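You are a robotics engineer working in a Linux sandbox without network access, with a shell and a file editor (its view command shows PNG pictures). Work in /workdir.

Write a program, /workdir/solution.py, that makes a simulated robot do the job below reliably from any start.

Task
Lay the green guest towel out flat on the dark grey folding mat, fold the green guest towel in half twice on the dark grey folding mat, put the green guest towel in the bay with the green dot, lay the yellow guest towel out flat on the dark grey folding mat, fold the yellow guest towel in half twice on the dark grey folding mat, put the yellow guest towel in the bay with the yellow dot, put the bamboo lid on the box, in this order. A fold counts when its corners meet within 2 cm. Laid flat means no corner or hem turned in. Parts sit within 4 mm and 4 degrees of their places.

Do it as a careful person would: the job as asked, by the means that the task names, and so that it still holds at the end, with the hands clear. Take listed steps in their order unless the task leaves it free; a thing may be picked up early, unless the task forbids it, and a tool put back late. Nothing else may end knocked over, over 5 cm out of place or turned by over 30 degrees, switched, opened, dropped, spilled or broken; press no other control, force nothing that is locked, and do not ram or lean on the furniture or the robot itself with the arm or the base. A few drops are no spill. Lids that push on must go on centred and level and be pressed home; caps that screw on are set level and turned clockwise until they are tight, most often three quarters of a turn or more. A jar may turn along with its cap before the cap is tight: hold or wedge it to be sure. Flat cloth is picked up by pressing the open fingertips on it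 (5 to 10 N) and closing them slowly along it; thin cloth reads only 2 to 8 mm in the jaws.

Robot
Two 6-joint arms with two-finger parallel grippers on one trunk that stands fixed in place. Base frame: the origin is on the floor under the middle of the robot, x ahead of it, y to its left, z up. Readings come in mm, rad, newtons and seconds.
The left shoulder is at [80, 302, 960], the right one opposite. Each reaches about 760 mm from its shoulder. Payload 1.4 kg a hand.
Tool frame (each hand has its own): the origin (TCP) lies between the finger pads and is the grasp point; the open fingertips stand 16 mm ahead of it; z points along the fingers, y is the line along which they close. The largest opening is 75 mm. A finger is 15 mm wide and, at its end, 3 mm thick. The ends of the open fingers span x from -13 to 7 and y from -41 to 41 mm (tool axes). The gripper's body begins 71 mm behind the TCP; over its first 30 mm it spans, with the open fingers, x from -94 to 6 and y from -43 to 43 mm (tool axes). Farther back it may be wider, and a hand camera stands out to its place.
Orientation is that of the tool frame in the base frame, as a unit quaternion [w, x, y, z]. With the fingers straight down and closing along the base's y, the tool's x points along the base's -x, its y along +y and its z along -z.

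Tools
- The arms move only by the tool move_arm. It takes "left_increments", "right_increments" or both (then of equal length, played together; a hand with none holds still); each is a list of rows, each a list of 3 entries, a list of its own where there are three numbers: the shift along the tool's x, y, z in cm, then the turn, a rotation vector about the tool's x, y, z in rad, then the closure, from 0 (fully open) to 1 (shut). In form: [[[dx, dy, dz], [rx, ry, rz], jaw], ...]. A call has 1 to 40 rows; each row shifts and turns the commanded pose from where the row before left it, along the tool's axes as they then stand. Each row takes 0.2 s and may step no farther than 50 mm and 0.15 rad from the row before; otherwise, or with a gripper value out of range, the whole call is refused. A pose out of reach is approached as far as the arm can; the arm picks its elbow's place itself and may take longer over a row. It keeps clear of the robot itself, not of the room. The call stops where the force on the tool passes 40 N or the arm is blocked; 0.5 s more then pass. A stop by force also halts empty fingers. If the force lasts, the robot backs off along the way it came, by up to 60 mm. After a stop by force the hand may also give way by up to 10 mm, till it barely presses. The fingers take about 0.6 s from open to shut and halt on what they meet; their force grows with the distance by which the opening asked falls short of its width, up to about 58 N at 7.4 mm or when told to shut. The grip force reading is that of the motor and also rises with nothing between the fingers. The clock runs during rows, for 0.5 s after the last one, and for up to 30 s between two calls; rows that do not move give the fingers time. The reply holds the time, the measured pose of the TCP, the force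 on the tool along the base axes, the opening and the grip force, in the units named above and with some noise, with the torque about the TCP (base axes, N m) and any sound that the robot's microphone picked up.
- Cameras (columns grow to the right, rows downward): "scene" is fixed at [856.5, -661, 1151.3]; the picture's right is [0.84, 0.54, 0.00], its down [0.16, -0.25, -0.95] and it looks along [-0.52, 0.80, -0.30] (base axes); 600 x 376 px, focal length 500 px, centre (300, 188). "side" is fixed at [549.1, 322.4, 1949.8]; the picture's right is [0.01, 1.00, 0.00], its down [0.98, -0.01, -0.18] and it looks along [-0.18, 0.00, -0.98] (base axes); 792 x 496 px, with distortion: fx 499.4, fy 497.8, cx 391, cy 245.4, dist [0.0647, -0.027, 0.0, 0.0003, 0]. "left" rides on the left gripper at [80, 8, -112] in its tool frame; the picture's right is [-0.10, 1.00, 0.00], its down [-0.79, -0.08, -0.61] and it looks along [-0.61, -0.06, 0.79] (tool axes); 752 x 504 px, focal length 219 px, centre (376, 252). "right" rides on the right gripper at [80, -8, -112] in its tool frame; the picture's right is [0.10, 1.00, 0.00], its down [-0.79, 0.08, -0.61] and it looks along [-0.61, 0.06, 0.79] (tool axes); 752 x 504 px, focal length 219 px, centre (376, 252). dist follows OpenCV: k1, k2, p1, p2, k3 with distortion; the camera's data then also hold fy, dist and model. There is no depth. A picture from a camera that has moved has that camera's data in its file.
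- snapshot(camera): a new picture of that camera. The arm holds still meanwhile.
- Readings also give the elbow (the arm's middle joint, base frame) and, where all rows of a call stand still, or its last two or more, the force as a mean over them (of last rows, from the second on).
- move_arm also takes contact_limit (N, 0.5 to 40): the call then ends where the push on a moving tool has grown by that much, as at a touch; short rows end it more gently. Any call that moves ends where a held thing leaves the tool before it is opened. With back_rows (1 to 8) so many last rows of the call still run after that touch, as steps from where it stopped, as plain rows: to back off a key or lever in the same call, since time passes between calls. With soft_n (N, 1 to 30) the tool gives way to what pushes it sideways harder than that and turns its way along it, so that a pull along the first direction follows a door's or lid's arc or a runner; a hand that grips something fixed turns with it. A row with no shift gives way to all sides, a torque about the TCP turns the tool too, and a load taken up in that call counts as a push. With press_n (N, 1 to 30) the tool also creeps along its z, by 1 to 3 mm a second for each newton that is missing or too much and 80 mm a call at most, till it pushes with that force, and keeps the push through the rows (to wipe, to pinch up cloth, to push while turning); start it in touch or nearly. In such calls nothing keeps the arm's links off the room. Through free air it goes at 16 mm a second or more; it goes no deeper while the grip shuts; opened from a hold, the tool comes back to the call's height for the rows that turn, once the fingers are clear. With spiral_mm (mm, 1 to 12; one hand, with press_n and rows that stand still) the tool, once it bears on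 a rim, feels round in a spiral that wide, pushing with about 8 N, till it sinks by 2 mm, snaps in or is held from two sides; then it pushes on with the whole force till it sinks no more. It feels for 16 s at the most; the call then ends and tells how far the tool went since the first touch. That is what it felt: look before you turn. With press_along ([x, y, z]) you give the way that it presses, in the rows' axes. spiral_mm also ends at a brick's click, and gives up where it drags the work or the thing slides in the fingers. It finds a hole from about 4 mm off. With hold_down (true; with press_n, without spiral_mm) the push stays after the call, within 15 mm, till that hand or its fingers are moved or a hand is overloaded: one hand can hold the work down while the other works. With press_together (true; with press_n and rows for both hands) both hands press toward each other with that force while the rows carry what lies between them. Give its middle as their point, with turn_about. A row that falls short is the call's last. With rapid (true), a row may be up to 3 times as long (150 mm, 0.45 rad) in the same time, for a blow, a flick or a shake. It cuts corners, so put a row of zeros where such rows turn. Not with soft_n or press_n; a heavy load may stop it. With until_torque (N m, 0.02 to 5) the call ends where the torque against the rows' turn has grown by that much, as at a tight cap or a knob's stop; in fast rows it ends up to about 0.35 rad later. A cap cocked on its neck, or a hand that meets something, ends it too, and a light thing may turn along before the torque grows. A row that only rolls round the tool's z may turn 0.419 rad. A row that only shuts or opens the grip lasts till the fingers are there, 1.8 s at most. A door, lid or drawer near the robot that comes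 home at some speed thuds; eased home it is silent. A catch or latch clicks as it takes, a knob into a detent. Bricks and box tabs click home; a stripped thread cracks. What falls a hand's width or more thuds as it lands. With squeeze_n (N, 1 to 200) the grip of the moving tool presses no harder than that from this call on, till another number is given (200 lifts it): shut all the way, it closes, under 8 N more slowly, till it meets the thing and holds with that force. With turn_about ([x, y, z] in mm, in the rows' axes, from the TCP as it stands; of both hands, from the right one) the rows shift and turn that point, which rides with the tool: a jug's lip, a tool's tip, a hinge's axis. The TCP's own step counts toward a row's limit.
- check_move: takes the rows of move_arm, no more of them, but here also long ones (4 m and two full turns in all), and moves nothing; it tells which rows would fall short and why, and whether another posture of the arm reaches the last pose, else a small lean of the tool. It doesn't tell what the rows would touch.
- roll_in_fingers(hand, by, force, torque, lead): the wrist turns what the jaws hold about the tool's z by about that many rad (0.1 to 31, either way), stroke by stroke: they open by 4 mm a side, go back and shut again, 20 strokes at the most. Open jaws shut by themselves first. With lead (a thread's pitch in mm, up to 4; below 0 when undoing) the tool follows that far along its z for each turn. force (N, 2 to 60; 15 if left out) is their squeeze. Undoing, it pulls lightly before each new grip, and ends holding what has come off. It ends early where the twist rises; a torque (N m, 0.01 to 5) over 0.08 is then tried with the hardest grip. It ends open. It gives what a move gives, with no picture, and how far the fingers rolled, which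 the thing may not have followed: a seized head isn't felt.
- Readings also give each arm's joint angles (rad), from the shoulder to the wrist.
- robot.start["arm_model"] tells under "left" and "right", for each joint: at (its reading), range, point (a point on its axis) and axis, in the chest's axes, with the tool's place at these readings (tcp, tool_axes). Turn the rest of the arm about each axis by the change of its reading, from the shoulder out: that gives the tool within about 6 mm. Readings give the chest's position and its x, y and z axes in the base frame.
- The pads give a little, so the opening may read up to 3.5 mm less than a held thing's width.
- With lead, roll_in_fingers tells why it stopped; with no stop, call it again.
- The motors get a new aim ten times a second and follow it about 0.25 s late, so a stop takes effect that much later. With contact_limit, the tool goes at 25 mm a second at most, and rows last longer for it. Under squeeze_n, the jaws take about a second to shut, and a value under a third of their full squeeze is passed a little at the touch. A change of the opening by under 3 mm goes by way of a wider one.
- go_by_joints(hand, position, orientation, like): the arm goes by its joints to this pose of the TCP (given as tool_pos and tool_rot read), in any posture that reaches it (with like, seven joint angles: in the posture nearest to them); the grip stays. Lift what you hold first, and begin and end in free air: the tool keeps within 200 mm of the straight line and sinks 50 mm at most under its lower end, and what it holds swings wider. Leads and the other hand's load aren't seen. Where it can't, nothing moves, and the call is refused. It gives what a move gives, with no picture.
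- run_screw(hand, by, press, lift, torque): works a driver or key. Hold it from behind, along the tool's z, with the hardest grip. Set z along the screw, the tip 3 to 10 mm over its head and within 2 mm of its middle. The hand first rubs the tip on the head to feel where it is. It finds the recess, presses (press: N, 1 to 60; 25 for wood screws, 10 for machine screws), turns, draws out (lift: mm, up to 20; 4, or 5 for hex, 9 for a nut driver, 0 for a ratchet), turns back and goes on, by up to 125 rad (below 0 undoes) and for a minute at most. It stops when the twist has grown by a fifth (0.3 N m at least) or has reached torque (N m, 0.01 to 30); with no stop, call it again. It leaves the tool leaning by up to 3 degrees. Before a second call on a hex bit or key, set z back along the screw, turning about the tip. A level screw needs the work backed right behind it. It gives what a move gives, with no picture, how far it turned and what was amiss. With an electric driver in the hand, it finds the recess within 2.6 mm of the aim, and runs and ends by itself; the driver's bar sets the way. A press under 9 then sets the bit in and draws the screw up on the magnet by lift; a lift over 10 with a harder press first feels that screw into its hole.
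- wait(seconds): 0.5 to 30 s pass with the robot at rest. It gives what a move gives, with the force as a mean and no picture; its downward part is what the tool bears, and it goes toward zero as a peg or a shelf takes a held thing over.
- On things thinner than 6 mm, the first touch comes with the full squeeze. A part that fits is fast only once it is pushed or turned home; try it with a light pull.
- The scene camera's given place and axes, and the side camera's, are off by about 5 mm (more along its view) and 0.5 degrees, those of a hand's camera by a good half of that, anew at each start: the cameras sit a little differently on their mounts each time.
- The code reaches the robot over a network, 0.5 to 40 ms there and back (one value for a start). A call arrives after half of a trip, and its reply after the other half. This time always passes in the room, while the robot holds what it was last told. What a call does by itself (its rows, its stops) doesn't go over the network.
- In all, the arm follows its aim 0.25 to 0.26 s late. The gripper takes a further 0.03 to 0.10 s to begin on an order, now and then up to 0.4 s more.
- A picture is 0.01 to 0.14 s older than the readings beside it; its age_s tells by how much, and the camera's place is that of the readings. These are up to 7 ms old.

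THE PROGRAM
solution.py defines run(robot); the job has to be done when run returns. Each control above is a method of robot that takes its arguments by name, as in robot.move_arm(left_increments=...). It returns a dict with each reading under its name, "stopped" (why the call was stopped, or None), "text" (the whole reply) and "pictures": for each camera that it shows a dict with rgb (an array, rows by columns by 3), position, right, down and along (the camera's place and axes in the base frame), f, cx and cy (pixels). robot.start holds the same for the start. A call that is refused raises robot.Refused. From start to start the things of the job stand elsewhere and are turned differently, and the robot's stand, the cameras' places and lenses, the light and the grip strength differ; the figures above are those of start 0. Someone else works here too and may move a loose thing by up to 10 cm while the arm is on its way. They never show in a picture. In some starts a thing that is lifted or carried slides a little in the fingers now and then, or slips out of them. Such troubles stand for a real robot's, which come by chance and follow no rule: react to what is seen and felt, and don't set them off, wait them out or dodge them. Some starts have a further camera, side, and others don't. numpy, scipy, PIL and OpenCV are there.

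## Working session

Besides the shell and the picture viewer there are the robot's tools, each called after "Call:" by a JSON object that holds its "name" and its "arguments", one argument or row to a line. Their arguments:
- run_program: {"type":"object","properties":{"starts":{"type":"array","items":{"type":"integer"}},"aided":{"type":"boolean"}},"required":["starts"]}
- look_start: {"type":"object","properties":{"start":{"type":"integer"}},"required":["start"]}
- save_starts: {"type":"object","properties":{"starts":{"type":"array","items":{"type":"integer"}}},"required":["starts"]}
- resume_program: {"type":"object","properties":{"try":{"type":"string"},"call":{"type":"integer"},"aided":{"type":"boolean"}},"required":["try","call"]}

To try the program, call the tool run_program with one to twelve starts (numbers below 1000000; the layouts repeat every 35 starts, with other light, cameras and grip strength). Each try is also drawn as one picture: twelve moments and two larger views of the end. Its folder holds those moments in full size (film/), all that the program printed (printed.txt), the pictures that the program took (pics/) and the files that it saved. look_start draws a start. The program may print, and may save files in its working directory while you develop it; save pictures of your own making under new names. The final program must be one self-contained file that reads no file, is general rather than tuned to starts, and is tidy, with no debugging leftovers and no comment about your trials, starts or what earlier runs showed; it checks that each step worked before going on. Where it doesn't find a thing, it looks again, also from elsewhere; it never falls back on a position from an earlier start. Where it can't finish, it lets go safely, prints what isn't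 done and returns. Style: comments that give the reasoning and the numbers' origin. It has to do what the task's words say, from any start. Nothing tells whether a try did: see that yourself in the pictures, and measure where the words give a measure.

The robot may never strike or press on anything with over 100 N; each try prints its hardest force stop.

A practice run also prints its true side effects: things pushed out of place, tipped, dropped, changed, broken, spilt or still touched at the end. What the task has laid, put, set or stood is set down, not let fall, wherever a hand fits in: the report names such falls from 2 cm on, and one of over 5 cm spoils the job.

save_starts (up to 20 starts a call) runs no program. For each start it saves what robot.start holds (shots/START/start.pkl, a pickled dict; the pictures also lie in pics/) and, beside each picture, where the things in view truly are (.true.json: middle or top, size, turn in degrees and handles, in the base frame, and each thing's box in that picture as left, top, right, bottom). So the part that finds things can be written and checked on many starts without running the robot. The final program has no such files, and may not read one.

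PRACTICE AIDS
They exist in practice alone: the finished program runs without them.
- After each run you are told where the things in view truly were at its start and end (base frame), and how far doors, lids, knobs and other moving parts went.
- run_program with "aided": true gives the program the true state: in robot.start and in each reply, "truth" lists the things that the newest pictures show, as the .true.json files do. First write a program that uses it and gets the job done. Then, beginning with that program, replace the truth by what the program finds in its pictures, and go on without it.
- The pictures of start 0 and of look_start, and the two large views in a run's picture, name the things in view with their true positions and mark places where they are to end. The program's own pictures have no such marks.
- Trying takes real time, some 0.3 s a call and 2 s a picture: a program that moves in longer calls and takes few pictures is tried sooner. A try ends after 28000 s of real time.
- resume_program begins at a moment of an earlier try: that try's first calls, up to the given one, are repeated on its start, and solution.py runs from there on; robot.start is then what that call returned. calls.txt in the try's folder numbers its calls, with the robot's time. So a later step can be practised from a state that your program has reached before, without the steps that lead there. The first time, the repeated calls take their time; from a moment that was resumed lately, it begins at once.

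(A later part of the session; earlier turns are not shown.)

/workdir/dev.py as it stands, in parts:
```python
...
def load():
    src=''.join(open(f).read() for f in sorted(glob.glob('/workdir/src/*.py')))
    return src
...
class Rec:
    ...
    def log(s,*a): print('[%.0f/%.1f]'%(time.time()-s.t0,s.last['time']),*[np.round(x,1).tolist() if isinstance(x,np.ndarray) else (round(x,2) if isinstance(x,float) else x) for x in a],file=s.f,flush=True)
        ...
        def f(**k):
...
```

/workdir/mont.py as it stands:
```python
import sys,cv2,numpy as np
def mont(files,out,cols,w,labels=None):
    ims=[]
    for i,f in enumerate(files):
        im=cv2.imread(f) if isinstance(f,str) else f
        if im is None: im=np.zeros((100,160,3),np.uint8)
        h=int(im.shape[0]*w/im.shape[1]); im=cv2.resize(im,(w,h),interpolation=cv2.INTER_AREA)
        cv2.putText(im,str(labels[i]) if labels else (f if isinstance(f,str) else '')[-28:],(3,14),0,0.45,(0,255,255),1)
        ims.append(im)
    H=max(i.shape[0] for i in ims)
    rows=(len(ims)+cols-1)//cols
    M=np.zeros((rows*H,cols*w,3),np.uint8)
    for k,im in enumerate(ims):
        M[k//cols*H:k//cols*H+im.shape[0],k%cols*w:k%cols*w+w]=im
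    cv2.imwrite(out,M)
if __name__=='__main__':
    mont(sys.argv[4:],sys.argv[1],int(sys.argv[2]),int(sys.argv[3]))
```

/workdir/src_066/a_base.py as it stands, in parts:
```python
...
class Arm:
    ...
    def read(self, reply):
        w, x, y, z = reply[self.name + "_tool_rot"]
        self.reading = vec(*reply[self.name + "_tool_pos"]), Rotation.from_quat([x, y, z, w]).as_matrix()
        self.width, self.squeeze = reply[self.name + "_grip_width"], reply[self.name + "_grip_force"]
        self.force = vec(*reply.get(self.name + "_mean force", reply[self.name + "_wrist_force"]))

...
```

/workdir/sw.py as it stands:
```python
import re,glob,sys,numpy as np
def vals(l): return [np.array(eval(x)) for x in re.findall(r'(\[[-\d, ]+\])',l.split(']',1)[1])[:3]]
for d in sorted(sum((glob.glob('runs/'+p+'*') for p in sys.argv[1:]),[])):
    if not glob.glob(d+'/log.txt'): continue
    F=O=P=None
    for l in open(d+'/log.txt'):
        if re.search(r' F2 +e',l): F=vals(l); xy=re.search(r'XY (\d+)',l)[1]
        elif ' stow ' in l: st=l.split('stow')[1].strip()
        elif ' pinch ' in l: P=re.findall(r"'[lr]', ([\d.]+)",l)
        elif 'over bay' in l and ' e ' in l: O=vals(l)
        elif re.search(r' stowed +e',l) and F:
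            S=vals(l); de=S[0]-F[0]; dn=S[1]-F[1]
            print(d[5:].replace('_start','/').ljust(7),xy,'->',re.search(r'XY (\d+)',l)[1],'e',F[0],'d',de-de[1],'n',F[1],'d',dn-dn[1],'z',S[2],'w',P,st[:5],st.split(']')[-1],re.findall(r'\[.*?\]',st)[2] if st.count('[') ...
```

```bash
cd /workdir && for s in 141 143 151 153 159 162 170 173; do echo == $s; grep -E "F2  |stow|over bay|STOWED|CHECK (stack|bay)|slide|TAKE|pinch" runs/066_start$s/log.txt | awk '/F2  /{p=1} /CHECK bay/{print; p=0} p{print}' | cut -c1-220; done
```

```text
== 141
[1329/251.0]    F2       e [4, -4, -1, -5] n [-7, 7, 11, -2] z [10, 10, 19, 24] XY 20 top 44
[1337/256.1] CHECK stack #206 seen 15 only 13 true 20 tol 19 out 12
[1348/260.2]    stow left -0.18 [0.0, 0.0, -1.0] [0.0, 0.0, -1.0] [1.0, 0.0, 0.0] 19.48
[1387/270.4]    pinch 66.0 [('l', 8.2)]
[1423/274.4]    over bay e [-1, 1, -5, -7] n [-7, 7, 8, -5] z [207, 190, 217, 217] XY 16 top 217
[1483/283.6]    stowed   e [5, -5, -6, -9] n [-4, 4, 14, 0] z [20, 12, 22, 30] XY 21 top 49
[1483/283.6] STOWED #225 off bay (e,n) [-6.0, -5.3] box moved [-1.2, -0.3]
[1491/286.2] CHECK bay #228 seen 21 only 21 true 21 tol 20.5 out 12
== 143
[1988/395.1]    F2       e [-1, 1, 17, 6] n [0, 0, 5, 2] z [3, 8, 18, 23] XY 19 top 35
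[1999/400.1] CHECK stack #328 seen 17 only 10 true 19 tol 19 out 12
[2012/404.3]    stow left -0.16 [0.0, 0.0, -1.0] [0.0, 0.0, -1.0] [1.0, 0.1, 0.0] 20.6
[2076/415.2]    pinch 66.0 [('l', 7.0)]
[2119/419.3]    over bay e [-37, 37, 22, 20] n [16, -16, -2, -9] z [20, 174, 212, 215] XY 80 top 215
[2191/428.1]    stowed   e [-83, 83, 96, 80] n [1, -1, 9, 8] z [49, 9, 15, 23] XY 179 top 71
[2191/428.1] STOWED #346 off bay (e,n) [-21.5, -1.4] box moved [-1.7, -0.3]
[2200/430.8] CHECK bay #349 seen 15 only 15 true 179 tol 20.5 out 12
== 151
[1844/309.9]    F2       e [-2, 2, 4, -5] n [4, -4, 14, 6] z [3, 8, 22, 24] XY 18 top 32
[1853/314.7] CHECK stack #243 seen 9 only 9 true 18 tol 19 out 12
[1864/318.5]    stow left 0.66 [0.6, -0.0, -0.8] [0.1, 0.0, -1.0] [1.0, -0.0, 0.0] 19.95
[1926/335.8]    pinch 66.0 [('l', 9.5)]
[1969/340.8]    over bay e [6, -6, 1, -28] n [0, 0, 22, 29] z [196, 179, 189, 208] XY 45 top 249
[2074/350.8]    stowed   e [-3, 3, -8, -15] n [-2, 2, 23, 20] z [9, 17, 19, 23] XY 26 top 59
[2074/350.8] STOWED #264 off bay (e,n) [10.8, -9.4] box moved [0.8, 2.7]
[2081/353.1] CHECK bay #267 seen 5 only 5 true 26 tol 20.5 out 12
== 153
[1354/257.7]    F2       e [-5, 5, 7, 19] n [-1, 1, -34, -4] z [4, 10, 21, 20] XY 35 top 31
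[1361/262.3] CHECK stack #200 seen 34 only 34 true 35 tol 19 out 12
[1459/279.1]    pinch 32.0 [('l', 2.9)]
[1603/311.6]    pinch 32.0 [('l', 3.1), ('r', 2.5)]
[1817/358.9]    pinch 32.0 [('l', 1.9), ('r', 0.0)]
[1842/364.7]    pinch 41.0 [('r', 3.1)]
[2099/407.9]    pinch 55.0 [('l', 4.0), ('r', 4.2)]
[2105/407.9]    pinched: corners along closing line [-104, -106, 106, 105] miss [-1, 0] [1, 0]
[2291/446.3]    pinch 56.0 [('l', 6.1)]
[2387/459.7]    F2       e [-4, 4, 1, -9] n [3, -3, 9, -3] z [3, 9, 14, 33] XY 16 top 33
[2397/464.8] CHECK stack #329 seen 14 only 14 true 16 tol 19 out 12
[2411/468.8]    stow left -0.18 [0.0, 0.0, -1.0] [0.0, 0.0, -1.0] [1.0, 0.0, 0.0] 19.14
[2469/479.1]    pinch 66.0 [('l', 8.4)]
[2521/483.4]    over bay e [8, -8, -11, -14] n [-4, 4, 4, -3] z [178, 192, 216, 212] XY 22 top 216
[2602/492.0]    stowed   e [-3, 3, -1, -5] n [1, -1, 6, -5] z [10, 15, 24, 35] XY 12 top 39
[2602/492.0] STOWED #347 off bay (e,n) [-3.6, -5.4] box moved [-3.0, -0.4]
[2610/494.7] CHECK bay #350 seen 13 only 13 true 12 tol 20.5 out 12
== 159
[1273/229.1]    F2       e [-3, 3, 7, -9] n [3, -3, 6, -4] z [3, 9, 22, 33] XY 19 top 33
[1282/233.8] CHECK stack #201 seen 18 only 18 true 19 tol 19 out 12
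[1290/237.6]    stow left -0.17 [0.0, 0.0, -1.0] [0.0, 0.0, -1.0] [1.0, -0.0, 0.0] 18.97
[1331/248.0]    pinch 66.0 [('l', 9.9)]
[1355/252.0]    over bay e [8, -8, -10, -16] n [-1, 1, 8, -2] z [191, 197, 211, 222] XY 24 top 222
[1410/261.2]    stowed   e [-4, 4, -1, -16] n [3, -3, 4, -3] z [9, 13, 20, 33] XY 20 top 38
[1410/261.2] STOWED #220 off bay (e,n) [2.7, -1.5] box moved [-1.4, -0.5]
[1417/264.0] CHECK bay #223 seen 18 only 18 true 20 tol 20.5 out 12
[2715/495.4]    F2       e [-2, 2, 10, -11] n [1, -1, -2, -20] z [3, 9, 20, 30] XY 27 top 48
[2723/499.8] CHECK stack #403 seen 28 only 28 true 27 tol 19 out 12
[2781/511.3]    pinch 32.0 [('l', 0.0)]
[2851/518.9]    pinch 41.0 [('l', 3.3)]
== 162
[1421/243.9]    F2       e [-1, 1, 16, 1] n [4, -4, 1, -1] z [5, 9, 15, 29] XY 17 top 33
[1430/248.8] CHECK stack #183 seen 17 only 17 true 17 tol 19 out 12
[1440/252.7]    stow right 0.49 [0.0, 0.0, -1.0] [0.5, 0.1, -0.9] [1.0, -0.1, 0.0] 14.45
[1472/262.0]    pinch 66.0 [('r', 7.6)]
[1514/267.0]    over bay e [35, -35, -33, -33] n [23, -23, -27, -39] z [14, 203, 221, 226] XY 92 top 226
[1594/278.2]    stowed   e [-20, 20, 34, 32] n [20, -20, -22, -27] z [12, 9, 14, 21] XY 71 top 59
[1594/278.2] STOWED #204 off bay (e,n) [-22.3, 7.7] box moved [2.8, 2.4]
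[1602/281.9] CHECK bay #207 seen 7 only 7 true 71 tol 20.5 out 12
== 170
[1958/348.6]    F2       e [-1, 1, 18, 3] n [-1, 1, 5, 2] z [3, 8, 11, 20] XY 20 top 40
[1971/353.6] CHECK stack #299 seen 18 only 16 true 20 tol 19 out 12
[1984/357.4]    stow right 0.41 [0.0, 0.0, -1.0] [0.4, 0.1, -0.9] [1.0, -0.1, 0.0] 17.25
[2095/371.6]    pinch 66.0 [('r', 7.8)]
[2154/376.6]    over bay e [34, -34, -41, -41] n [20, -20, -12, -28] z [9, 201, 213, 225] XY 89 top 225
[2236/385.7]    stowed   e [-17, 17, 32, 20] n [16, -16, -12, -15] z [9, 9, 11, 20] XY 56 top 72
[2236/385.7] STOWED #318 off bay (e,n) [-23.8, 15.6] box moved [1.4, 3.5]
[2246/389.4] CHECK bay #321 seen 12 only 12 true 56 tol 20.5 out 12
== 173
[1295/246.0]    F2       e [-3, 3, 7, 3] n [7, -7, 14, 4] z [7, 10, 18, 23] XY 21 top 39
[1303/251.1] CHECK stack #209 seen 16 only 10 true 21 tol 19 out 12
[1314/255.3]    stow left -0.17 [0.0, 0.0, -1.0] [0.0, 0.0, -1.0] [1.0, -0.0, 0.0] 19.53
[1348/265.9]    pinch 66.0 [('l', 7.8)]
[1370/269.9]    over bay e [-25, 25, 22, 20] n [33, -33, -15, -27] z [20, 201, 216, 217] XY 83 top 217
[1417/278.7]    stowed   e [-81, 81, 84, 81] n [23, -23, 1, -9] z [30, 16, 17, 25] XY 168 top 66
[1417/278.7] STOWED #228 off bay (e,n) [-27.8, 4.7] box moved [-2.0, -0.2]
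[1423/281.4] CHECK bay #231 seen 9 only 9 true 168 tol 20.5 out 12
```

```bash
cd /workdir && python sw.py 065 066 2>&1 | cut -c1-200; cat bays.py; cat pix.py
```

```text
065/107 19 -> 17 e [ 0  0 19  6] d [ 2  0 -4 -6] n [ 1 -1  0 -5] d [-4  0  7  6] z [11 16 21 30] w ['7.9'] left   20.68 [1.0, 0.1, 0.0]
065/107 19 -> 29 e [ 7 -7 -2 -5] d [  2   0 -10 -12] n [-7  7 10  5] d [4 0 4 5] z [ 9  9 22 27] w ['8.4'] left   18.62 [1.0, -0.0, 0.0]
065/107 16 -> 22 e [ -3   3   1 -11] d [-10   0  -5  -6] n [ 5 -5  5  2] d [-6  0 -2  2] z [ 9  9 21 30] w ['8.4'] left   19.18 [1.0, -0.0, 0.0]
065/107 20 -> 18 e [-4  4  9 16] d [ -2   0 -10  -4] n [ 6 -6 -5  3] d [0 0 2 2] z [ 9 11 36 21] w ['10.3'] left   19.69 [1.0, -0.0, 0.0]
065/118 14 -> 28 e [-3  3 10  3] d [-4  0  5  0] n [ 4 -4  0 -2] d [ 8  0 -5  0] z [ 9 23 32 43] w ['8.2'] left   18.91 [1.0, 0.0, 0.0]
065/121 25 -> 28 e [ -3   3  -2 -14] d [-4  0 -6 -4] n [ 7 -7 15 11] d [4 0 1 1] z [12 18 16 34] w ['8.8'] left   18.7 [1.0, 0.1, 0.0]
065/125 16 -> 158 e [-2  2 13  2] d [-150    0   -7   -6] n [ 1 -1  8  4] d [26  0  3  5] z [51  9 14 22] w ['6.9'] left   20.12 [1.0, 0.0, 0.0]
065/125 14 -> 18 e [ -2   2   4 -10] d [ 2  0 -1 -2] n [ 5 -5  4  2] d [ 2  0 -3  4] z [10 21 28 37] w ['9.2'] left   20.11 [1.0, 0.0, 0.0]
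065/127 18 -> 18 e [ -2   2   2 -14] d [6 0 3 3] n [ 3 -3 -1  7] d [-8  0 -4 -4] z [ 9 21 28 29] w ['8.1'] left   22.18 [1.0, -0.0, 0.0]
065/127 30 -> 32 e [  2  -2   5 -12] d [18  0  3  6] n [-9  9 17 17] d [ 6  0  0 -1] z [ 9  9 18 27] w ['9.3'] left   17.86 [1.0, -0.1, 0.0]
065/127 15 -> 16 e [-3  3 10 -3] d [-2  0  0 -4] n [ 6 -6  3 -2] d [-4  0 -4  0] z [ 9 15 24 33] w ['10.2'] left   19.08 [1.0, -0.1, 0.0]
065/131 19 -> 22 e [ -2   2   3 -15] d [-6  0 -4 -3] n [ 2 -2  1  7] d [-2  0 -2  1] z [ 9 11 18 25] w ['8.2'] left   21.53 [1.0, 0.0, 0.0]
065/134 14 -> 15 e [-3  3  2 -5] d [6 0 1 5] n [ 6 -6  1 -1] d [ 2  0 -1 -2] z [34 24 31 41] w ['10.9'] right  15.91 [1.0, -0.0, 0.0]
065/136 15 -> 20 e [  1  -1   3 -12] d [-4  0 -6 -8] n [ 4 -4  4  2] d [ 0  0 -2 -1] z [10 15 22 32] w ['10.2'] left   20.05 [1.0, -0.0, 0.0]
065/136 18 -> 32 e [ -2   2  -5 -16] d [ -2   0 -11 -14] n [ 4 -4  8  0] d [ 0  0 -6 -4] z [ 9 13 22 28] w ['10.2'] left   19.78 [1.0, 0.0, 0.0]
065/136 17 -> 18 e [ -3   3   3 -13] d [-2  0 -5 -2] n [ 7 -7  4  1] d [ 0  0 -2 -5] z [ 9 13 22 30] w ['10.6'] left   19.93 [1.0, -0.0, 0.0]
065/138 11 -> 16 e [-2  2  2 -8] d [-2  0 -3 -2] n [ 3 -3  5  0] d [ 4  0 -4 -8] z [11 20 30 35] w ['9.0'] left   19.39 [1.0, 0.0, 0.0]
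065/138 19 -> 18 e [-5  5 -1 -7] d [0 0 3 4] n [ 7 -7  6  8] d [ 2  0 -8 -7] z [ 9 13 23 31] w ['9.5'] left   18.95 [1.0, 0.0, 0.0]
066/141 20 -> 21 e [ 4 -4 -1 -5] d [ 2  0 -4 -3] n [-7  7 11 -2] d [6 0 6 5] z [20 12 22 30] w ['8.2'] left   19.48 [1.0, 0.0, 0.0]
066/143 19 -> 179 e [-1  1 17  6] d [-164    0   -3   -8] n [0 0 5 2] d [2 0 5 7] z [49  9 15 23] w ['7.0'] left   20.6 [1.0, 0.1, 0.0]
066/151 18 -> 26 e [-2  2  4 -5] d [ -2   0 -13 -11] n [ 4 -4 14  6] d [-12   0   3   8] z [ 9 17 19 23] w ['9.5'] left   19.95 [1.0, -0.0, 0.0]
066/153 16 -> 12 e [-4  4  1 -9] d [ 2  0 -1  5] n [ 3 -3  9 -3] d [-4  0 -5 -4] z [10 15 24 35] w ['8.4'] left   19.14 [1.0, 0.0, 0.0]
066/159 19 -> 20 e [-3  3  7 -9] d [-2  0 -9 -8] n [ 3 -3  6 -4] d [ 0  0 -2  1] z [ 9 13 20 33] w ['9.9'] left   18.97 [1.0, -0.0, 0.0]
066/162 17 -> 71 e [-1  1 16  1] d [-38   0  -1  12] n [ 4 -4  1 -1] d [ 32   0  -7 -10] z [12  9 14 21] w ['7.6'] right  14.45 [1.0, -0.1, 0.0]
066/170 20 -> 56 e [-1  1 18  3] d [-32   0  -2   1] n [-1  1  5  2] d [34  0  0  0] z [ 9  9 11 20] w ['7.8'] right  17.25 [1.0, -0.1, 0.0]
066/173 21 -> 168 e [-3  3  7  3] d [-156    0   -1    0] n [ 7 -7 14  4] d [32  0  3  3] z [30 16 17 25] w ['7.8'] left   19.53 [1.0, -0.0, 0.0]
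import sys,pickle,glob
from mont import mont
f=[];l=[]
for d in sorted(sum((glob.glob('runs/'+p+'*') for p in sys.argv[1:]),[])):
    if not glob.glob(d+'/closeups.pkl'): continue
    S=pickle.load(open(d+'/shots.pkl','rb'))
    for c in pickle.load(open(d+'/closeups.pkl','rb')):
        if c['boxed']: f.append(d+'/'+S[c['view']-1]['file']); l.append('%s #%d out %d'%(d[5:],c['call'],c['outward']))
mont(f,'view/a.png',4,470,l)
"""pix.py RUNDIR t0 t1 [cols]: raw pictures between two sim times"""
import sys,pickle,glob
from mont import mont
f=[];l=[]
for spec in sys.argv[2:]:
    r,a,b=spec.split(':'); d=glob.glob('runs/'+r)[0]
    for s in pickle.load(open(d+'/shots.pkl','rb')):
        if float(a)<=s['r']['time']<=float(b): f.append(d+'/'+s['file']); l.append('%s %s t%.0f #%d'%(r,s['cam'],s['r']['time'],s['call']))
c=int(sys.argv[1]); mont(f,'view/a.png',c,1500//c,l)
```

```bash
cd /workdir && grep -H "CHECK bay" runs/06[3-6]_*/log.txt | sed 's/runs.//; s/.log.txt:\[[^]]*\]//' ; cat src/e_cloth.py
```

```text
063_start20 CHECK bay #262 seen 33 only 33 true 31 tol 18 out 12
063_start71 CHECK bay #184 seen 19 only 19 true 14 tol 18 out 12
063_start75 CHECK bay #271 seen 20 only 20 true 16 tol 18 out 12
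063_start75 CHECK bay #416 seen 29 only 29 true 28 tol 18 out 12
063_start80 CHECK bay #388 seen 24 only 24 true 22 tol 18 out 12
064_start20 CHECK bay #311 seen 70 only 70 true 140 tol 102 out 12
065_start107 CHECK bay #169 seen 17 only 17 true 17 tol 22 out 12
065_start107 CHECK bay #388 seen 31 only 31 true 29 tol 22 out 12
065_start107 CHECK bay #555 seen 22 only 22 true 22 tol 22 out 12
065_start107 CHECK bay #726 seen 18 only 18 true 18 tol 22 out 12
065_start118 CHECK bay #371 seen 28 only 28 true 28 tol 22 out 12
065_start121 CHECK bay #235 seen 40 only 40 true 28 tol 22 out 12
065_start125 CHECK bay #234 seen 9 only 9 true 158 tol 22 out 12
065_start125 CHECK bay #416 seen 19 only 19 true 18 tol 22 out -45
065_start127 CHECK bay #222 seen 19 only 19 true 18 tol 22 out 12
065_start127 CHECK bay #386 seen 35 only 35 true 32 tol 22 out 12
065_start127 CHECK bay #838 seen 17 only 17 true 16 tol 22 out 12
065_start131 CHECK bay #434 seen 23 only 23 true 22 tol 22 out 12
065_start134 CHECK bay #438 seen 22 only 22 true 15 tol 22 out 12
065_start136 CHECK bay #204 seen 21 only 21 true 20 tol 22 out 12
065_start136 CHECK bay #422 seen 34 only 34 true 32 tol 22 out 12
065_start136 CHECK bay #783 seen 17 only 17 true 18 tol 22 out 12
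065_start138 CHECK bay #157 seen 16 only 16 true 16 tol 22 out 12
065_start138 CHECK bay #365 seen 6 only 6 true 18 tol 22 out 0
066_start141 CHECK bay #228 seen 21 only 21 true 21 tol 20.5 out 12
066_start143 CHECK bay #349 seen 15 only 15 true 179 tol 20.5 out 12
066_start151 CHECK bay #267 seen 5 only 5 true 26 tol 20.5 out 12
066_start153 CHECK bay #350 seen 13 only 13 true 12 tol 20.5 out 12
066_start159 CHECK bay #223 seen 18 only 18 true 20 tol 20.5 out 12
066_start162 CHECK bay #207 seen 7 only 7 true 71 tol 20.5 out 12
066_start170 CHECK bay #321 seen 12 only 12 true 56 tol 20.5 out 12
066_start173 CHECK bay #231 seen 9 only 9 true 168 tol 20.5 out 12


# ---------------------------------------------------------------------------------------------
# The towel's outline
# ---------------------------------------------------------------------------------------------

SPACING = 2.0       # mm between the points of an outline


def line_through(points):
    """A point and the direction of the best line, pointing from the first point to the last, and the scatter."""
    middle = points.mean(0)
    _, spread, axes = np.linalg.svd(points - middle, full_matrices=False)
    return middle, axes[0] * np.sign(axes[0] @ (points[-1] - points[0])), spread[1] / np.sqrt(len(points))


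def crossing(first, second):
    (p, d), (q, e) = first[:2], second[:2]
    return p + d * np.cross(q - p, e)[2] / np.cross(d, e)[2]


class Corner:
    """A point of the outline that juts out: one of the towel's own corners, or just the end of a fold."""

    def __init__(self, shape, index, reach):
        self.index = index
        sides = [line_through(shape.at(index + way * np.arange(3, max(7, min(20, room - 2)))))
                 for way, room in zip((-1, 1), reach)]
        self.angle = float(np.arccos(np.clip(sides[0][1] @ sides[1][1], -1, 1)))
        self.inward = unit(sides[0][1] + sides[1][1])
        self.tip = crossing(*sides) if 0.3 < self.angle < 2.8 else shape.at(index)
        self.blunt = float(np.linalg.norm(shape.at(index + np.arange(-5, 6)) - self.tip, axis=1).min())
        if self.blunt > 8:
            self.tip = shape.at(index)
        self.wavy = max(side[2] for side in sides)
        fan = np.array([self.tip + rot(UP * turn * self.angle) @ self.inward * radius
                        for radius in (14, 20, 26, 32, 38, 44) for turn in (-0.25, -0.12, 0, 0.12, 0.25)])
        self.shading = float(np.std(shape.grid.read(shape.light, fan)))
        self.hidden = bool(shape.grid.read(shape.near_unseen, self.tip[None])[0] > 0.5)
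        self.odds = (np.exp(-((self.angle - 1.53) / 0.45) ** 2 - (self.blunt / 6) ** 2 - (self.wavy / 1.5) ** 2
                            - (self.shading / 0.15) ** 2) * (0.2 if self.hidden else 1))


class Shape:
    """A towel as seen from above: its outline, anticlockwise, and the corners of that."""

    def __init__(self, grid, cover, light):
        self.grid, self.light = grid, light
        self.near_unseen = np.float32(ndimage.binary_dilation(np.isnan(cover), iterations=int(10 / grid.cell)))
        cover = cv2.GaussianBlur(np.nan_to_num(cover), (0, 0), 1.2 / grid.cell)
        labels, count = ndimage.label(ndimage.binary_opening(cover > 0.5, iterations=2))
        sizes = np.bincount(labels.ravel())[1:] * grid.cell ** 2
        if not count or sizes.max() < 5000:
            raise Trouble("the towel is not in sight")
        self.mask = ndimage.binary_fill_holes(ndimage.binary_dilation(labels == sizes.argmax() + 1, iterations=3)
                                              & (cover > 0.5))
        self.area = self.mask.sum() * grid.cell ** 2
        self.middle = at(grid.place(ndimage.center_of_mass(self.mask)), TABLE)
        contours = cv2.findContours(np.uint8(self.mask), cv2.RETR_EXTERNAL, cv2.CHAIN_APPROX_NONE)[0]
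        points = grid.place(max(contours, key=len)[:, 0, ::-1])
        points[:, 2] = TABLE
        points = ndimage.gaussian_filter1d(points, 1.5 / grid.cell, axis=0, mode="wrap")
        if np.cross(points - self.middle, np.roll(points, -1, 0) - self.middle)[:, 2].sum() < 0:
            points = points[::-1]
        way = np.r_[0, np.cumsum(np.linalg.norm(np.roll(points, -1, 0) - points, axis=1))]
        self.outline = np.array([np.interp(np.arange(0, way[-1], SPACING), way[:-1], column, period=way[-1])
                                 for column in points.T]).T
        self.whole = grid.read(self.near_unseen, self.outline).mean() < 0.02
        self.turn = self.turning(8)
        peaks = np.flatnonzero((np.abs(self.turn) > 0.55)
                               & (np.abs(self.turn) == ndimage.maximum_filter1d(np.abs(self.turn), 13, mode="wrap")))
        gaps = (np.roll(peaks, -1) - peaks - 1) % len(self.outline) + 1
        self.corners = [Corner(self, peak, (gaps[k - 1], gaps[k])) for k, peak in enumerate(peaks) if self.turn[peak] > 0]

    def at(self, index):
        return self.outline[index % len(self.outline)]

    def turning(self, reach):
        before = self.outline - np.roll(self.outline, reach, 0)
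        after = np.roll(self.outline, -reach, 0) - self.outline
        return np.arctan2(np.cross(before, after)[:, 2], (before * after).sum(1))

    def square(self):
        """The four corners, anticlockwise, if the towel lies open with none turned in; else None."""
        corners = sorted(sorted(self.corners, key=lambda corner: -corner.odds)[:4], key=lambda corner: corner.index)
        if len(corners) < 4 or any(abs(c.angle - np.pi / 2) > 0.5 or c.blunt > 7 for c in corners):
            return None
        tips = np.array([corner.tip for corner in corners])
        sides = np.linalg.norm(tips - np.roll(tips, 1, 0), axis=1)
        spanned = np.cross(tips[2] - tips[0], tips[3] - tips[1])[2] / 2
        return tips if sides.min() > 0.8 * TOWEL and sides.max() < 1.08 * TOWEL and abs(self.area / spanned - 1) < 0.08 else None

    def side(self, yaw):
        """The points, in order, of the side that faces about yaw."""
        out = heading(yaw)
        normals = np.cross(np.roll(self.outline, -4, 0) - np.roll(self.outline, 4, 0), UP)
        points = self.outline[(normals @ out > 0.85 * np.linalg.norm(normals, axis=1))
                              & (self.outline @ out > (self.outline @ out).max() - 40)]
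        if len(points) < 20:
            raise Trouble("the towel has no four straight sides")
        return points[np.argsort(points @ np.cross(UP, out))][4:-4]

    def rectangle(self, yaw):
        """The outline as a block whose x points to the side that faces about yaw, and its share of the block's area."""
        for _ in range(2):
            yaw = bearing(line_through(self.side(yaw))[1]) - np.pi / 2
        front, left, back, right = (np.median(self.side(out) @ heading(out)) for out in yaw + np.arange(4) * np.pi / 2)
        block = Block(rot(UP * yaw) @ vec(front - back, left - right, 0) / 2, yaw, ((front + back) / 2, (left + right) / 2), TABLE)
        return block, self.area / (4 * block.half.prod())

    def hem(self, corner, way):
        """How many points the outline runs on from a corner (way: +1 or -1) without a kink or a bend."""
        indices = corner.index + way * np.arange(12, 1.15 * TOWEL / SPACING, dtype=int)
        steps = self.at(indices + 7) - self.at(indices - 7)
        bends = wrap(np.arctan2(steps[:, 1], steps[:, 0]) - bearing(steps[:20].sum(0)))
        straight = (np.abs(self.turn[indices % len(self.turn)]) < 0.5) & (np.abs(bends) < 0.45)
        return 12 + int(np.cumprod(straight).sum())

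    def folded(self):
        """Whether it is a neat rectangle of half a towel's area or less."""
        sides = cv2.minAreaRect(np.float32(self.outline[:, :2]))[1]
        return 0.88 * sides[0] * sides[1] < self.area < 0.6 * TOWEL ** 2


def cloth(colours, colour):
    """1 for the towel of that colour (for yellow, bamboo too), 0 for the mat and the table."""
    return green(colours) if colour == "green" else ramp(colours[..., 1] - colours[..., 2], 0.1, 0.6)


def cloth_tint(colours, colour, boxed=True):
    """Higher for the towel than for the box or, if it is not boxed, the mat.
    Bamboo is redder than the yellow towel, whose shaded layers are redder too but also less blue."""
    _, greener, bluer = tints(colours)
    return np.minimum(greener, greener - bluer) if colour == "green" else greener - 0.25 * bluer if boxed else -bluer


def at_fingertip(arm, view, second, colour):
    """Whether the towel's colour shows below either fingertip, while a second view shows none on the table behind."""
    p, R = arm.pose
    tips = vec((0, arm.width / 2, TIP), (0, -arm.width / 2, TIP)) @ R.T + p
    near = tips[:, None] - vec(*itertools.product((-12, 0, 12), (-12, 0, 12), (15, 25, 35, 45, 60, 80)))
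    behind = view.p + (near - view.p) * (view.p[2] - TABLE) / np.maximum(view.p[2] - near[..., 2:], 1)
    own, other = (cloth(v.sample(v.pixels(points)), colour) for v, points in ((view, near), (second, behind)))
    return bool(((own > 0.5) & (other < 0.3)).mean(1).max() > 0.3)


def towel_shape(views, colour, area, blocks, height=5.0):
    """The outline of the towel of that colour within an area of the table. What lies higher seems to shift from
    view to view, so only what all views take for towel counts."""
    grid = Map(Block(area.p, area.yaw, area.half, TABLE + height), 1.25)
    covers, lights = [], []
    for view in views:
        colours = grid.colours(view.without(blocks))
        light, greener, bluer = tints(colours)
        grey = (np.abs(greener - 0.03) < 0.1) & (np.abs(bluer - 0.05) < 0.15) & (light < np.nanmedian(light) + 0.1)
        if grey.sum() > 2000:
            colours = colours - np.median(colours[grey], 0)       # the mat sets the white balance
        covers.append(cloth(colours, colour))
        lights.append(colours.mean(2))
    seen = np.maximum(np.isfinite(lights).sum(0), 1)
    return Shape(grid, np.fmin.reduce(covers), np.nansum(lights, 0) / seen)


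class Closeup:
    """The open corner of a folded towel in one picture, from about above it. The origin is where the top layer's
    corner is expected; the coordinates (mm) run toward the hems and toward the open end."""

    STEPS = np.arange(-100, 45, 0.5)

    def __init__(self, view, colour, origin, hems, end, boxed):
        self.view, self.origin, self.axes = view, origin, np.array([hems, end])
        colours = view.sample(view.pixels(origin + self.STEPS[:, None, None] * hems + self.STEPS[:, None] * end))
        self.seen = np.isfinite(colours[..., 0])
        middle = np.ix_(*[np.abs(self.STEPS + 42) < 15] * 2)
        beyond = self.seen & (np.abs(np.maximum.outer(self.STEPS, self.STEPS) - 19) < 5)
        if not (self.seen[middle].any() and beyond.any()):
            raise Trouble("the towel's corner is hidden")
        colours = np.nan_to_num(colours - np.nanmedian(colours[middle], (0, 1)))
        self.light = cv2.GaussianBlur(colours.mean(2), (0, 0), 1.2)
        tint = cloth_tint(cv2.GaussianBlur(colours, (0, 0), 1.8), colour, boxed)
        cover = tint > (0.5 if boxed else 0.65) * np.median(tint[beyond])
        labels = ndimage.label(ndimage.binary_opening(cover & self.seen, iterations=3))[0]
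        self.mask = ndimage.binary_fill_holes(labels == np.bincount(labels[middle].ravel(), minlength=2)[1:].argmax() + 1)
        if self.mask[middle].sum() < 0.5 * self.seen[middle].sum() or self.mask[beyond].mean() > 0.5:
            raise Trouble("the folded towel is not where it was laid")

    def read(self, image, points):
        return ndimage.map_coordinates(np.float32(image), np.moveaxis((points - self.STEPS[0]) * 2, -1, 0), order=1, mode="nearest")

    def top_edge(self, axis, other):
        """Where on that axis the innermost line lies across which it gets darker outward. The top layer's edge makes
        a step of 0.2 or more within 2 mm; wrinkles and grain stay under 0.085. The lines tried are 26 mm long and end
        4 mm short of a place on the other axis."""
        offsets, slopes, along = np.arange(-55, 35, 0.5), np.linspace(-0.5, 0.5, 21), np.linspace(-13, 13, 24)
        across = offsets[:, None, None] + slopes[:, None] * along
        points = np.stack(np.broadcast_arrays(across, along + other - 17)[::1 - 2 * axis], -1)
        light = self.read(np.where(self.mask, self.light, self.light - 0.3), points)
        strength = np.percentile(ndimage.maximum_filter1d(light[:-4] - light[4:], 3, axis=0), 30, axis=2)
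        best = strength.max(1)
        clear = np.flatnonzero((best > 0.085) & (best == ndimage.maximum_filter1d(best, 5)))
        if not len(clear):
            raise Trouble("the towel's top layer cannot be made out")
        return offsets[clear[0]] + 17 * slopes[strength[clear[0]].argmax()]

    def tips(self):
        """The points at which the outline juts out toward the hems and the end."""
        contour = max(cv2.findContours(np.uint8(self.mask), cv2.RETR_EXTERNAL, cv2.CHAIN_APPROX_NONE)[0], key=len)
        points = ndimage.gaussian_filter1d(contour[:, 0, ::-1] / 2 + self.STEPS[0], 1.5, axis=0, mode="wrap")
        sides = [np.roll(points, way, 0) - points for way in (-10, 10)]
        jut = -sum(side / np.maximum(np.linalg.norm(side, axis=1, keepdims=True), 0.1) for side in sides)
        sharp = np.linalg.norm(jut, axis=1)         # 1.4 at a right angle
        outward = ((self.read(ndimage.minimum_filter(self.seen, 15), points) > 0.9) & (self.read(self.mask, points - 2 * jut) > 0.5)
                   & (jut.sum(1) > 1.1 * sharp) & (sharp > 0.4) & (points > -70).all(1))
        if not outward.any():
            raise Trouble("the towel's corner cannot be made out")
        outmost = points[outward][points[outward].sum(1).argmax()]
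        near = outward & (np.linalg.norm(points - outmost, axis=1) < 30) & (sharp > 0.65)
        return [outmost, *points[near & (sharp == ndimage.maximum_filter1d(sharp, 11, mode="wrap"))]]

    def corners(self, drop):
        """The top layer's corner, and those that show of the layers that lie by about drop below it."""
        top = vec(0, -25)
        for axis in (0, 1, 0, 1):
            top[axis] = self.top_edge(axis, top[1 - axis])
        lower, eye = np.array(self.tips()), self.view.p - self.origin
        lower = lower + (lower - self.axes @ eye) * drop / eye[2]
        return self.origin + np.vstack([top, lower]) @ self.axes


def farthest(points):
    return max(dist(a, b) for a in points for b in points)
```

```bash
cd /workdir && python bays.py 066 && cat cu.py && cat f1s.py | head -30
```

```text
"""cu.py RUN stack|strip [first] [count]: close-ups with truth (dots) and what was seen (rings)"""
from dev import *
import sys
from mont import mont
from top import masked
def items(prefix,kind):
  for run in sorted(glob.glob('runs/'+prefix+'*'),key=lambda d:(d[5:8],int(d.split('start')[1]))):
    if not os.path.exists(run+'/closeups.pkl'): continue
    S=pickle.load(open(run+'/shots.pkl','rb'))
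    for f in pickle.load(open(run+'/closeups.pkl','rb')):
        if f['C'] is None or (f['drop']>LAYER)!=(kind=='stack'): continue
        C=f['C']
        if kind=='strip': C=C[np.argsort([dist(c,f['corner']) for c in C])[:2]]
        yield run,S,f,C[np.argsort(C[:,2])]
if __name__=='__main__':
  ims=[];lab=[]; a=int(sys.argv[3]) if len(sys.argv)>3 else 0; n=int(sys.argv[4]) if len(sys.argv)>4 else 99
  for run,S,f,C in list(items(sys.argv[1],sys.argv[2]))[a:a+n]:
    v=masked(run,S,f['view']); ax=np.array([f['N'],f['E']]); o=at(C.mean(0),f['corner'][2]); st=np.arange(-48,32,0.25)
    col=v.sample(v.pixels(o+st[:,None,None]*ax[0]+st[:,None]*ax[1])); im=np.exp(np.nan_to_num(col))-4
    im=np.ascontiguousarray(np.clip(im*190/np.percentile(im[...,1],90),0,255).astype(np.uint8)[...,::-1])
    def px(p):
        q=v.p+(p-v.p)*(v.p[2]-o[2])/(v.p[2]-p[2]); return tuple((((q-o)@ax.T)[::-1]+48).__mul__(4).astype(int))
    for k,p in enumerate(C): cv2.circle(im,px(p),3,((255,0,0),(255,255,0),(0,255,255),(0,0,255))[k if len(C)==4 else 3*k],-1)
    try:
        P=Closeup(v,f['colour'],f['corner'],f['N'],f['E'],f['boxed']).corners(f['drop'])
        for k,p in enumerate(P): cv2.circle(im,px(p-UP*f['drop']*(k>0)),8,(255,0,255) if k else (0,0,255),1)
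    except Trouble: P=np.zeros((1,3))
    ims.append(im); lab.append('%s#%d %d/%d z%s'%(run[14:],f['call'],farthest(P),farthest(C),(C[:,2]-740).astype(int).tolist()))
  mont(ims,'view/a.png',5,320,lab)
import pickle,glob,sys,re,numpy as np
from dev import *
rows=[]
for d in sorted(glob.glob('runs/'+sys.argv[1]+'*'),key=lambda d:int(d.split('start')[1])):
    try: F=pickle.load(open(d+'/folds.pkl','rb')); S=pickle.load(open(d+'/shapes.pkl','rb'))
    except: continue
    log=open(d+'/log.txt').read().split('\n'); pin=[l for l in log if 'pinched:' in l]; k=0; lastcall=-99
    for f in F:
        if f['k']!=1: continue
        sh=[s for s in S if s['call']<f['call'] and s['n']][-1]
        if sh['call']==lastcall: continue
        lastcall=sh['call']
        C=f['C']; p,yaw,half=f['block']; N=heading(yaw); E=heading(yaw+np.pi/2)
        C0=sh['C']; m=C0.mean(0); lab=''.join(str(int(np.argmax((C0-m)@(a*N+b*E)))) for a,b in((1,1),(1,-1),(-1,-1),(-1,1)))
        fl,fr,nr,nl=map(int,lab)
        # top = near half?
        out=[]
        for far,near in((fl,nl),(fr,nr)):
            top,low=(far,near) if C[far,2]>C[near,2] else (near,far)
            D=C[top]-C[low]; out.append('%s n%+3d e%+3d'%('F' if top==far else 'N',D@N,D@E))
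        print(d[-2:],lab,'L',out[0],'R',out[1],'open',sh['truth']['lies_open'],'z',C0[:,2].astype(int)-740,'yaw0 %+d'%np.degrees(bearing(C0[fl]+C0[fr]-C0[nl]-C0[nr])),'yaw %+d'%np.degrees(yaw),'sides',[int(dist(C0[a],C0[b])) for a,b in((fl,fr),(fl,nl),(nl,nr),(fr,nr),(fl,nr),(fr,nl))],pin[k].split('line')[1]); k+=1
```

View /workdir/view/a.png

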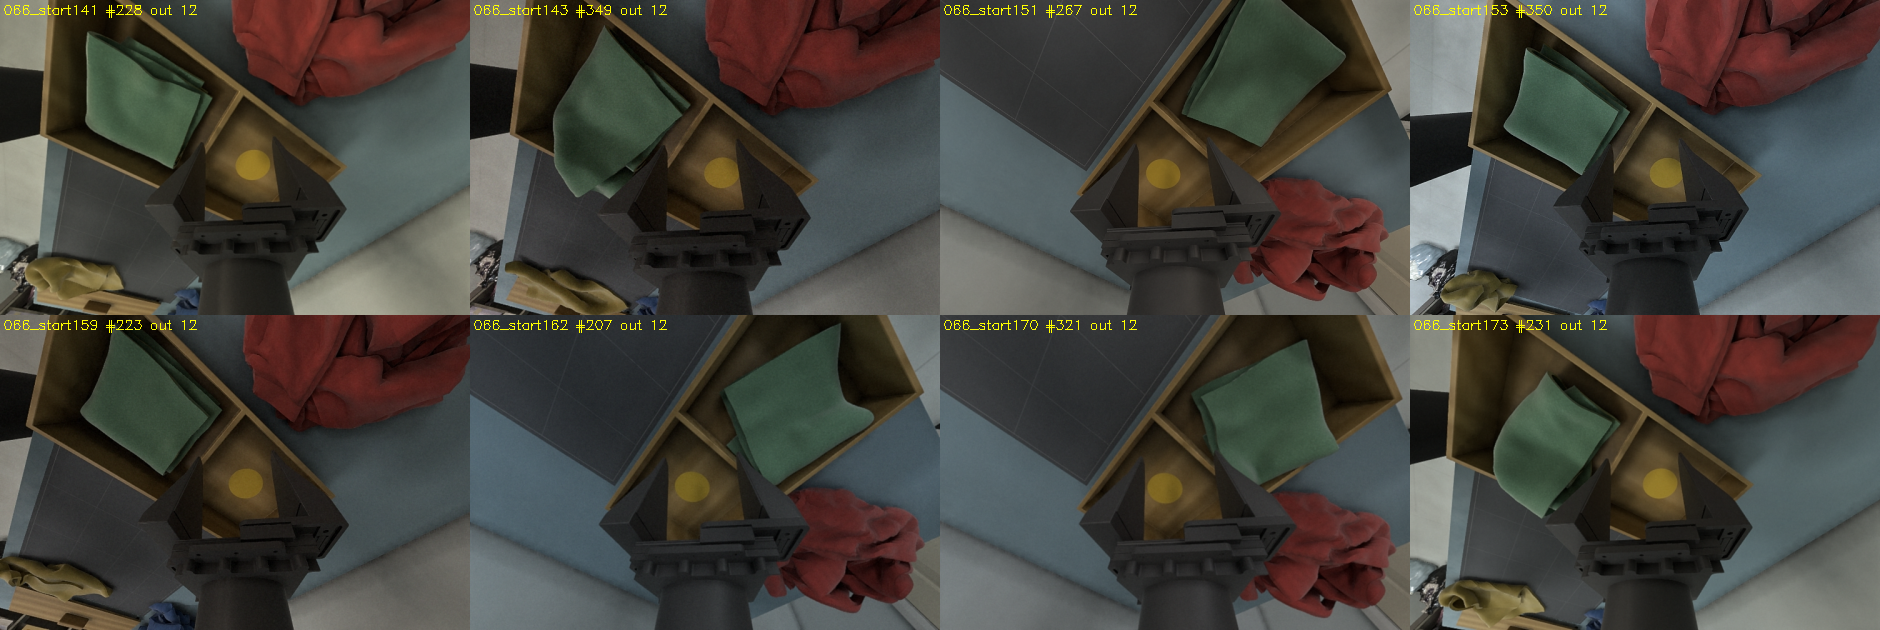

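```bash
cd /workdir && cat > fl.py <<'E'
from dev import *
import re,sys
for d in sorted(sum((glob.glob('runs/'+p+'*') for p in sys.argv[1:]),[])):
    if not os.path.exists(d+'/folds.pkl'): continue
    F=[f for f in pickle.load(open(d+'/folds.pkl','rb')) if f['k']==2]
    U=pickle.load(open(d+'/closeups.pkl','rb')) if os.path.exists(d+'/closeups.pkl') else []
    L=open(d+'/log.txt').read().split('\n')
    for i,l in enumerate(L):
        if 'STOWED' in l:
            call=int(re.search(r'#(\d+)',l).group(1)); f=[f for f in F if f['call']<call][-1]; u=[u for u in U if u['call']<call and 'resting' in u][-1]
            w=[x for x in L[:i] if 'pinch 66' in x][-1].split(',')[-1].strip(' )]'); st=[x for x in L[:i] if ' stow ' in x][-1].split('stow')[1]
            fl=[x for x in L[:i] if '  F2  ' in x][-1]; e=eval(re.search(r'e (\[.*?\])',fl).group(1)); xy=re.search(r'XY (\d+)',[x for x in L[:i] if ' stowed ' in x][-1]).group(1)
            p,yaw,half=f['block']; E=u['E']; C=f['C']; ce=np.sort((C-p)@E); o=ce.mean()-np.mean(e)
            flap=np.array(e)+o-(half[1]-50)
            print(d[5:],'w',w,'XY',xy,'flaps',flap.round().astype(int),'est(L2,L1)',((u['resting']-p)@E-(half[1]-50)).round().astype(int),'top',int((u['seen'][0]-p)@E-half[1]+50),'half',half.round(),st[:75])
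E
python fl.py 063 064 065 066
```

```text
063_start20 w 10.6 XY 31 flaps [43 47 43 29] est(L2,L1) [43 36] top 29 half [72. 66.]  left -0.18 [0.0, 0.0, -1.0] [0.0, 0.0, -1.0] [1.0, 0.0, 0.0] 21.51
063_start3 w 8.6 XY 12 flaps [42 46 52 39] est(L2,L1) [48 47] top 37 half [70. 66.]  left -0.18 [0.0, 0.0, -1.0] [0.0, 0.0, -1.0] [1.0, -0.0, 0.0] 21.62
063_start71 w 8.8 XY 14 flaps [43 45 48 33] est(L2,L1) [43 43] top 32 half [70. 63.]  left -0.17 [0.0, 0.0, -1.0] [0.0, 0.0, -1.0] [1.0, 0.0, 0.0] 19.04
063_start75 w 9.3 XY 16 flaps [40 52 51 43] est(L2,L1) [57 46] top 41 half [71. 65.]  left -0.17 [0.0, 0.0, -1.0] [0.0, 0.0, -1.0] [1.0, -0.0, 0.0] 21.09
063_start75 w 10.5 XY 28 flaps [43 45 44 27] est(L2,L1) [44 39] top 28 half [72. 65.]  left -0.17 [0.0, 0.0, -1.0] [0.0, 0.0, -1.0] [1.0, -0.0, 0.0] 20.89
063_start80 w 7.8 XY 22 flaps [41 43 39 28] est(L2,L1) [45 38] top 29 half [73. 64.]  left -0.18 [0.0, 0.0, -1.0] [0.0, 0.0, -1.0] [1.0, 0.0, 0.0] 20.06
064_start20 w 9.0 XY 140 flaps [29 43 23 10] est(L2,L1) [36 24] top 8 half [71. 63.]  left -0.13 [0.0, 0.0, -1.0] [0.0, 0.0, -1.0] [1.0, 0.2, 0.0] 18.91
065_start107 w 7.9 XY 17 flaps [33 33 52 39] est(L2,L1) [34 33] top 38 half [68. 65.]  left -0.15 [0.0, 0.0, -1.0] [0.0, 0.0, -1.0] [1.0, 0.1, 0.0] 20.68
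065_start107 w 8.4 XY 29 flaps [54 40 45 42] est(L2,L1) [52 38] top 42 half [70. 63.]  left -0.1 [0.0, 0.0, -1.0] [0.1, -0.0, -1.0] [1.0, -0.0, 0.0] 18.62
065_start107 w 8.4 XY 22 flaps [45 51 49 37] est(L2,L1) [49 39] top 37 half [71. 63.]  left -0.1 [0.0, 0.0, -1.0] [0.1, -0.0, -1.0] [1.0, -0.0, 0.0] 19.18
065_start107 w 10.3 XY 18 flaps [31 39 44 51] est(L2,L1) [38 38] top 43 half [69. 64.]  left -0.1 [0.0, 0.0, -1.0] [0.1, -0.0, -1.0] [1.0, -0.0, 0.0] 19.69
065_start118 w 8.2 XY 28 flaps [33 39 46 39] est(L2,L1) [37 31] top 38 half [72. 63.]  left -0.17 [0.0, 0.0, -1.0] [0.0, 0.0, -1.0] [1.0, 0.0, 0.0] 18.91
065_start121 w 8.8 XY 28 flaps [47 53 48 36] est(L2,L1) [53 45] top 35 half [64. 63.]  left -0.16 [0.0, 0.0, -1.0] [0.0, 0.0, -1.0] [1.0, 0.1, 0.0] 18.7
065_start125 w 6.9 XY 158 flaps [31 35 46 35] est(L2,L1) [33 33] top 33 half [73. 64.]  left -0.17 [0.0, 0.0, -1.0] [0.0, 0.0, -1.0] [1.0, 0.0, 0.0] 20.12
065_start125 w 9.2 XY 18 flaps [43 47 49 35] est(L2,L1) [48 42] top 36 half [71. 64.]  left 0.2 [0.0, 0.0, -1.0] [0.4, -0.1, -0.9] [1.0, 0.0, 0.0] 20.11
065_start127 w 8.1 XY 18 flaps [42 46 46 30] est(L2,L1) [44 39] top 29 half [74. 66.]  left -0.03 [0.1, 0.0, -1.0] [0.1, -0.0, -1.0] [1.0, -0.0, 0.0] 22.18
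065_start127 w 9.3 XY 32 flaps [48 44 51 34] est(L2,L1) [40 42] top 35 half [71. 62.]  left -0.01 [0.1, -0.0, -1.0] [0.1, -0.0, -1.0] [1.0, -0.1, 0.0] 17.86
065_start127 w 10.2 XY 16 flaps [37 43 50 37] est(L2,L1) [41 34] top 39 half [70. 63.]  left 0.9 [0.6, -0.0, -0.8] [0.4, 0.1, -0.9] [1.0, -0.1, 0.0] 19.08
065_start131 w 8.2 XY 22 flaps [44 48 49 31] est(L2,L1) [48 44] top 31 half [74. 66.]  left -0.03 [0.1, -0.0, -1.0] [0.1, -0.0, -1.0] [1.0, 0.0, 0.0] 21.53
065_start134 w 10.9 XY 15 flaps [45 51 50 43] est(L2,L1) [49 41] top 42 half [71. 64.]  right 0.63 [0.0, 0.0, -1.0] [0.6, 0.1, -0.8] [1.0, -0.0, 0.0] 15.91
065_start136 w 10.2 XY 20 flaps [43 41 45 30] est(L2,L1) [40 41] top 30 half [72. 64.]  left -0.18 [0.0, 0.0, -1.0] [0.0, 0.0, -1.0] [1.0, -0.0, 0.0] 20.05
065_start136 w 10.2 XY 32 flaps [46 50 43 32] est(L2,L1) [49 41] top 31 half [71. 64.]  left -0.18 [0.0, 0.0, -1.0] [0.0, 0.0, -1.0] [1.0, 0.0, 0.0] 19.78
065_start136 w 10.6 XY 18 flaps [46 52 52 36] est(L2,L1) [48 41] top 36 half [69. 64.]  left -0.17 [0.0, 0.0, -1.0] [0.0, 0.0, -1.0] [1.0, -0.0, 0.0] 19.93
065_start138 w 9.0 XY 16 flaps [41 45 45 35] est(L2,L1) [46 45] top 33 half [72. 63.]  left -0.17 [0.0, 0.0, -1.0] [0.0, 0.0, -1.0] [1.0, 0.0, 0.0] 19.39
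065_start138 w 9.5 XY 18 flaps [41 51 45 39] est(L2,L1) [49 39] top 39 half [71. 63.]  left 0.05 [0.0, 0.0, -1.0] [0.2, -0.0, -1.0] [1.0, 0.0, 0.0] 18.95
066_start141 w 8.2 XY 21 flaps [50 42 45 41] est(L2,L1) [38 30] top 38 half [71. 63.]  left -0.18 [0.0, 0.0, -1.0] [0.0, 0.0, -1.0] [1.0, 0.0, 0.0] 19.48
066_start143 w 7.0 XY 179 flaps [32 34 50 39] est(L2,L1) [33 31] top 40 half [72. 65.]  left -0.16 [0.0, 0.0, -1.0] [0.0, 0.0, -1.0] [1.0, 0.1, 0.0] 20.6
066_start151 w 9.5 XY 26 flaps [47 51 53 44] est(L2,L1) [50 42] top 45 half [73. 64.]  left 0.66 [0.6, -0.0, -0.8] [0.1, 0.0, -1.0] [1.0, -0.0, 0.0] 19.95
066_start153 w 8.4 XY 12 flaps [41 49 46 36] est(L2,L1) [48 37] top 35 half [73. 63.]  left -0.18 [0.0, 0.0, -1.0] [0.0, 0.0, -1.0] [1.0, 0.0, 0.0] 19.14
066_start159 w 9.9 XY 20 flaps [42 48 52 36] est(L2,L1) [50 43] top 35 half [72. 63.]  left -0.17 [0.0, 0.0, -1.0] [0.0, 0.0, -1.0] [1.0, -0.0, 0.0] 18.97
066_start162 w 7.6 XY 71 flaps [36 38 53 38] est(L2,L1) [35 32] top 34 half [70. 62.]  right 0.49 [0.0, 0.0, -1.0] [0.5, 0.1, -0.9] [1.0, -0.1, 0.0] 14.45
066_start170 w 7.8 XY 56 flaps [35 37 54 39] est(L2,L1) [35 33] top 38 half [71. 65.]  right 0.41 [0.0, 0.0, -1.0] [0.4, 0.1, -0.9] [1.0, -0.1, 0.0] 17.25
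066_start173 w 7.8 XY 168 flaps [34 40 44 40] est(L2,L1) [39 32] top 37 half [73. 64.]  left -0.17 [0.0, 0.0, -1.0] [0.0, 0.0, -1.0] [1.0, -0.0, 0.0] 19.53
```

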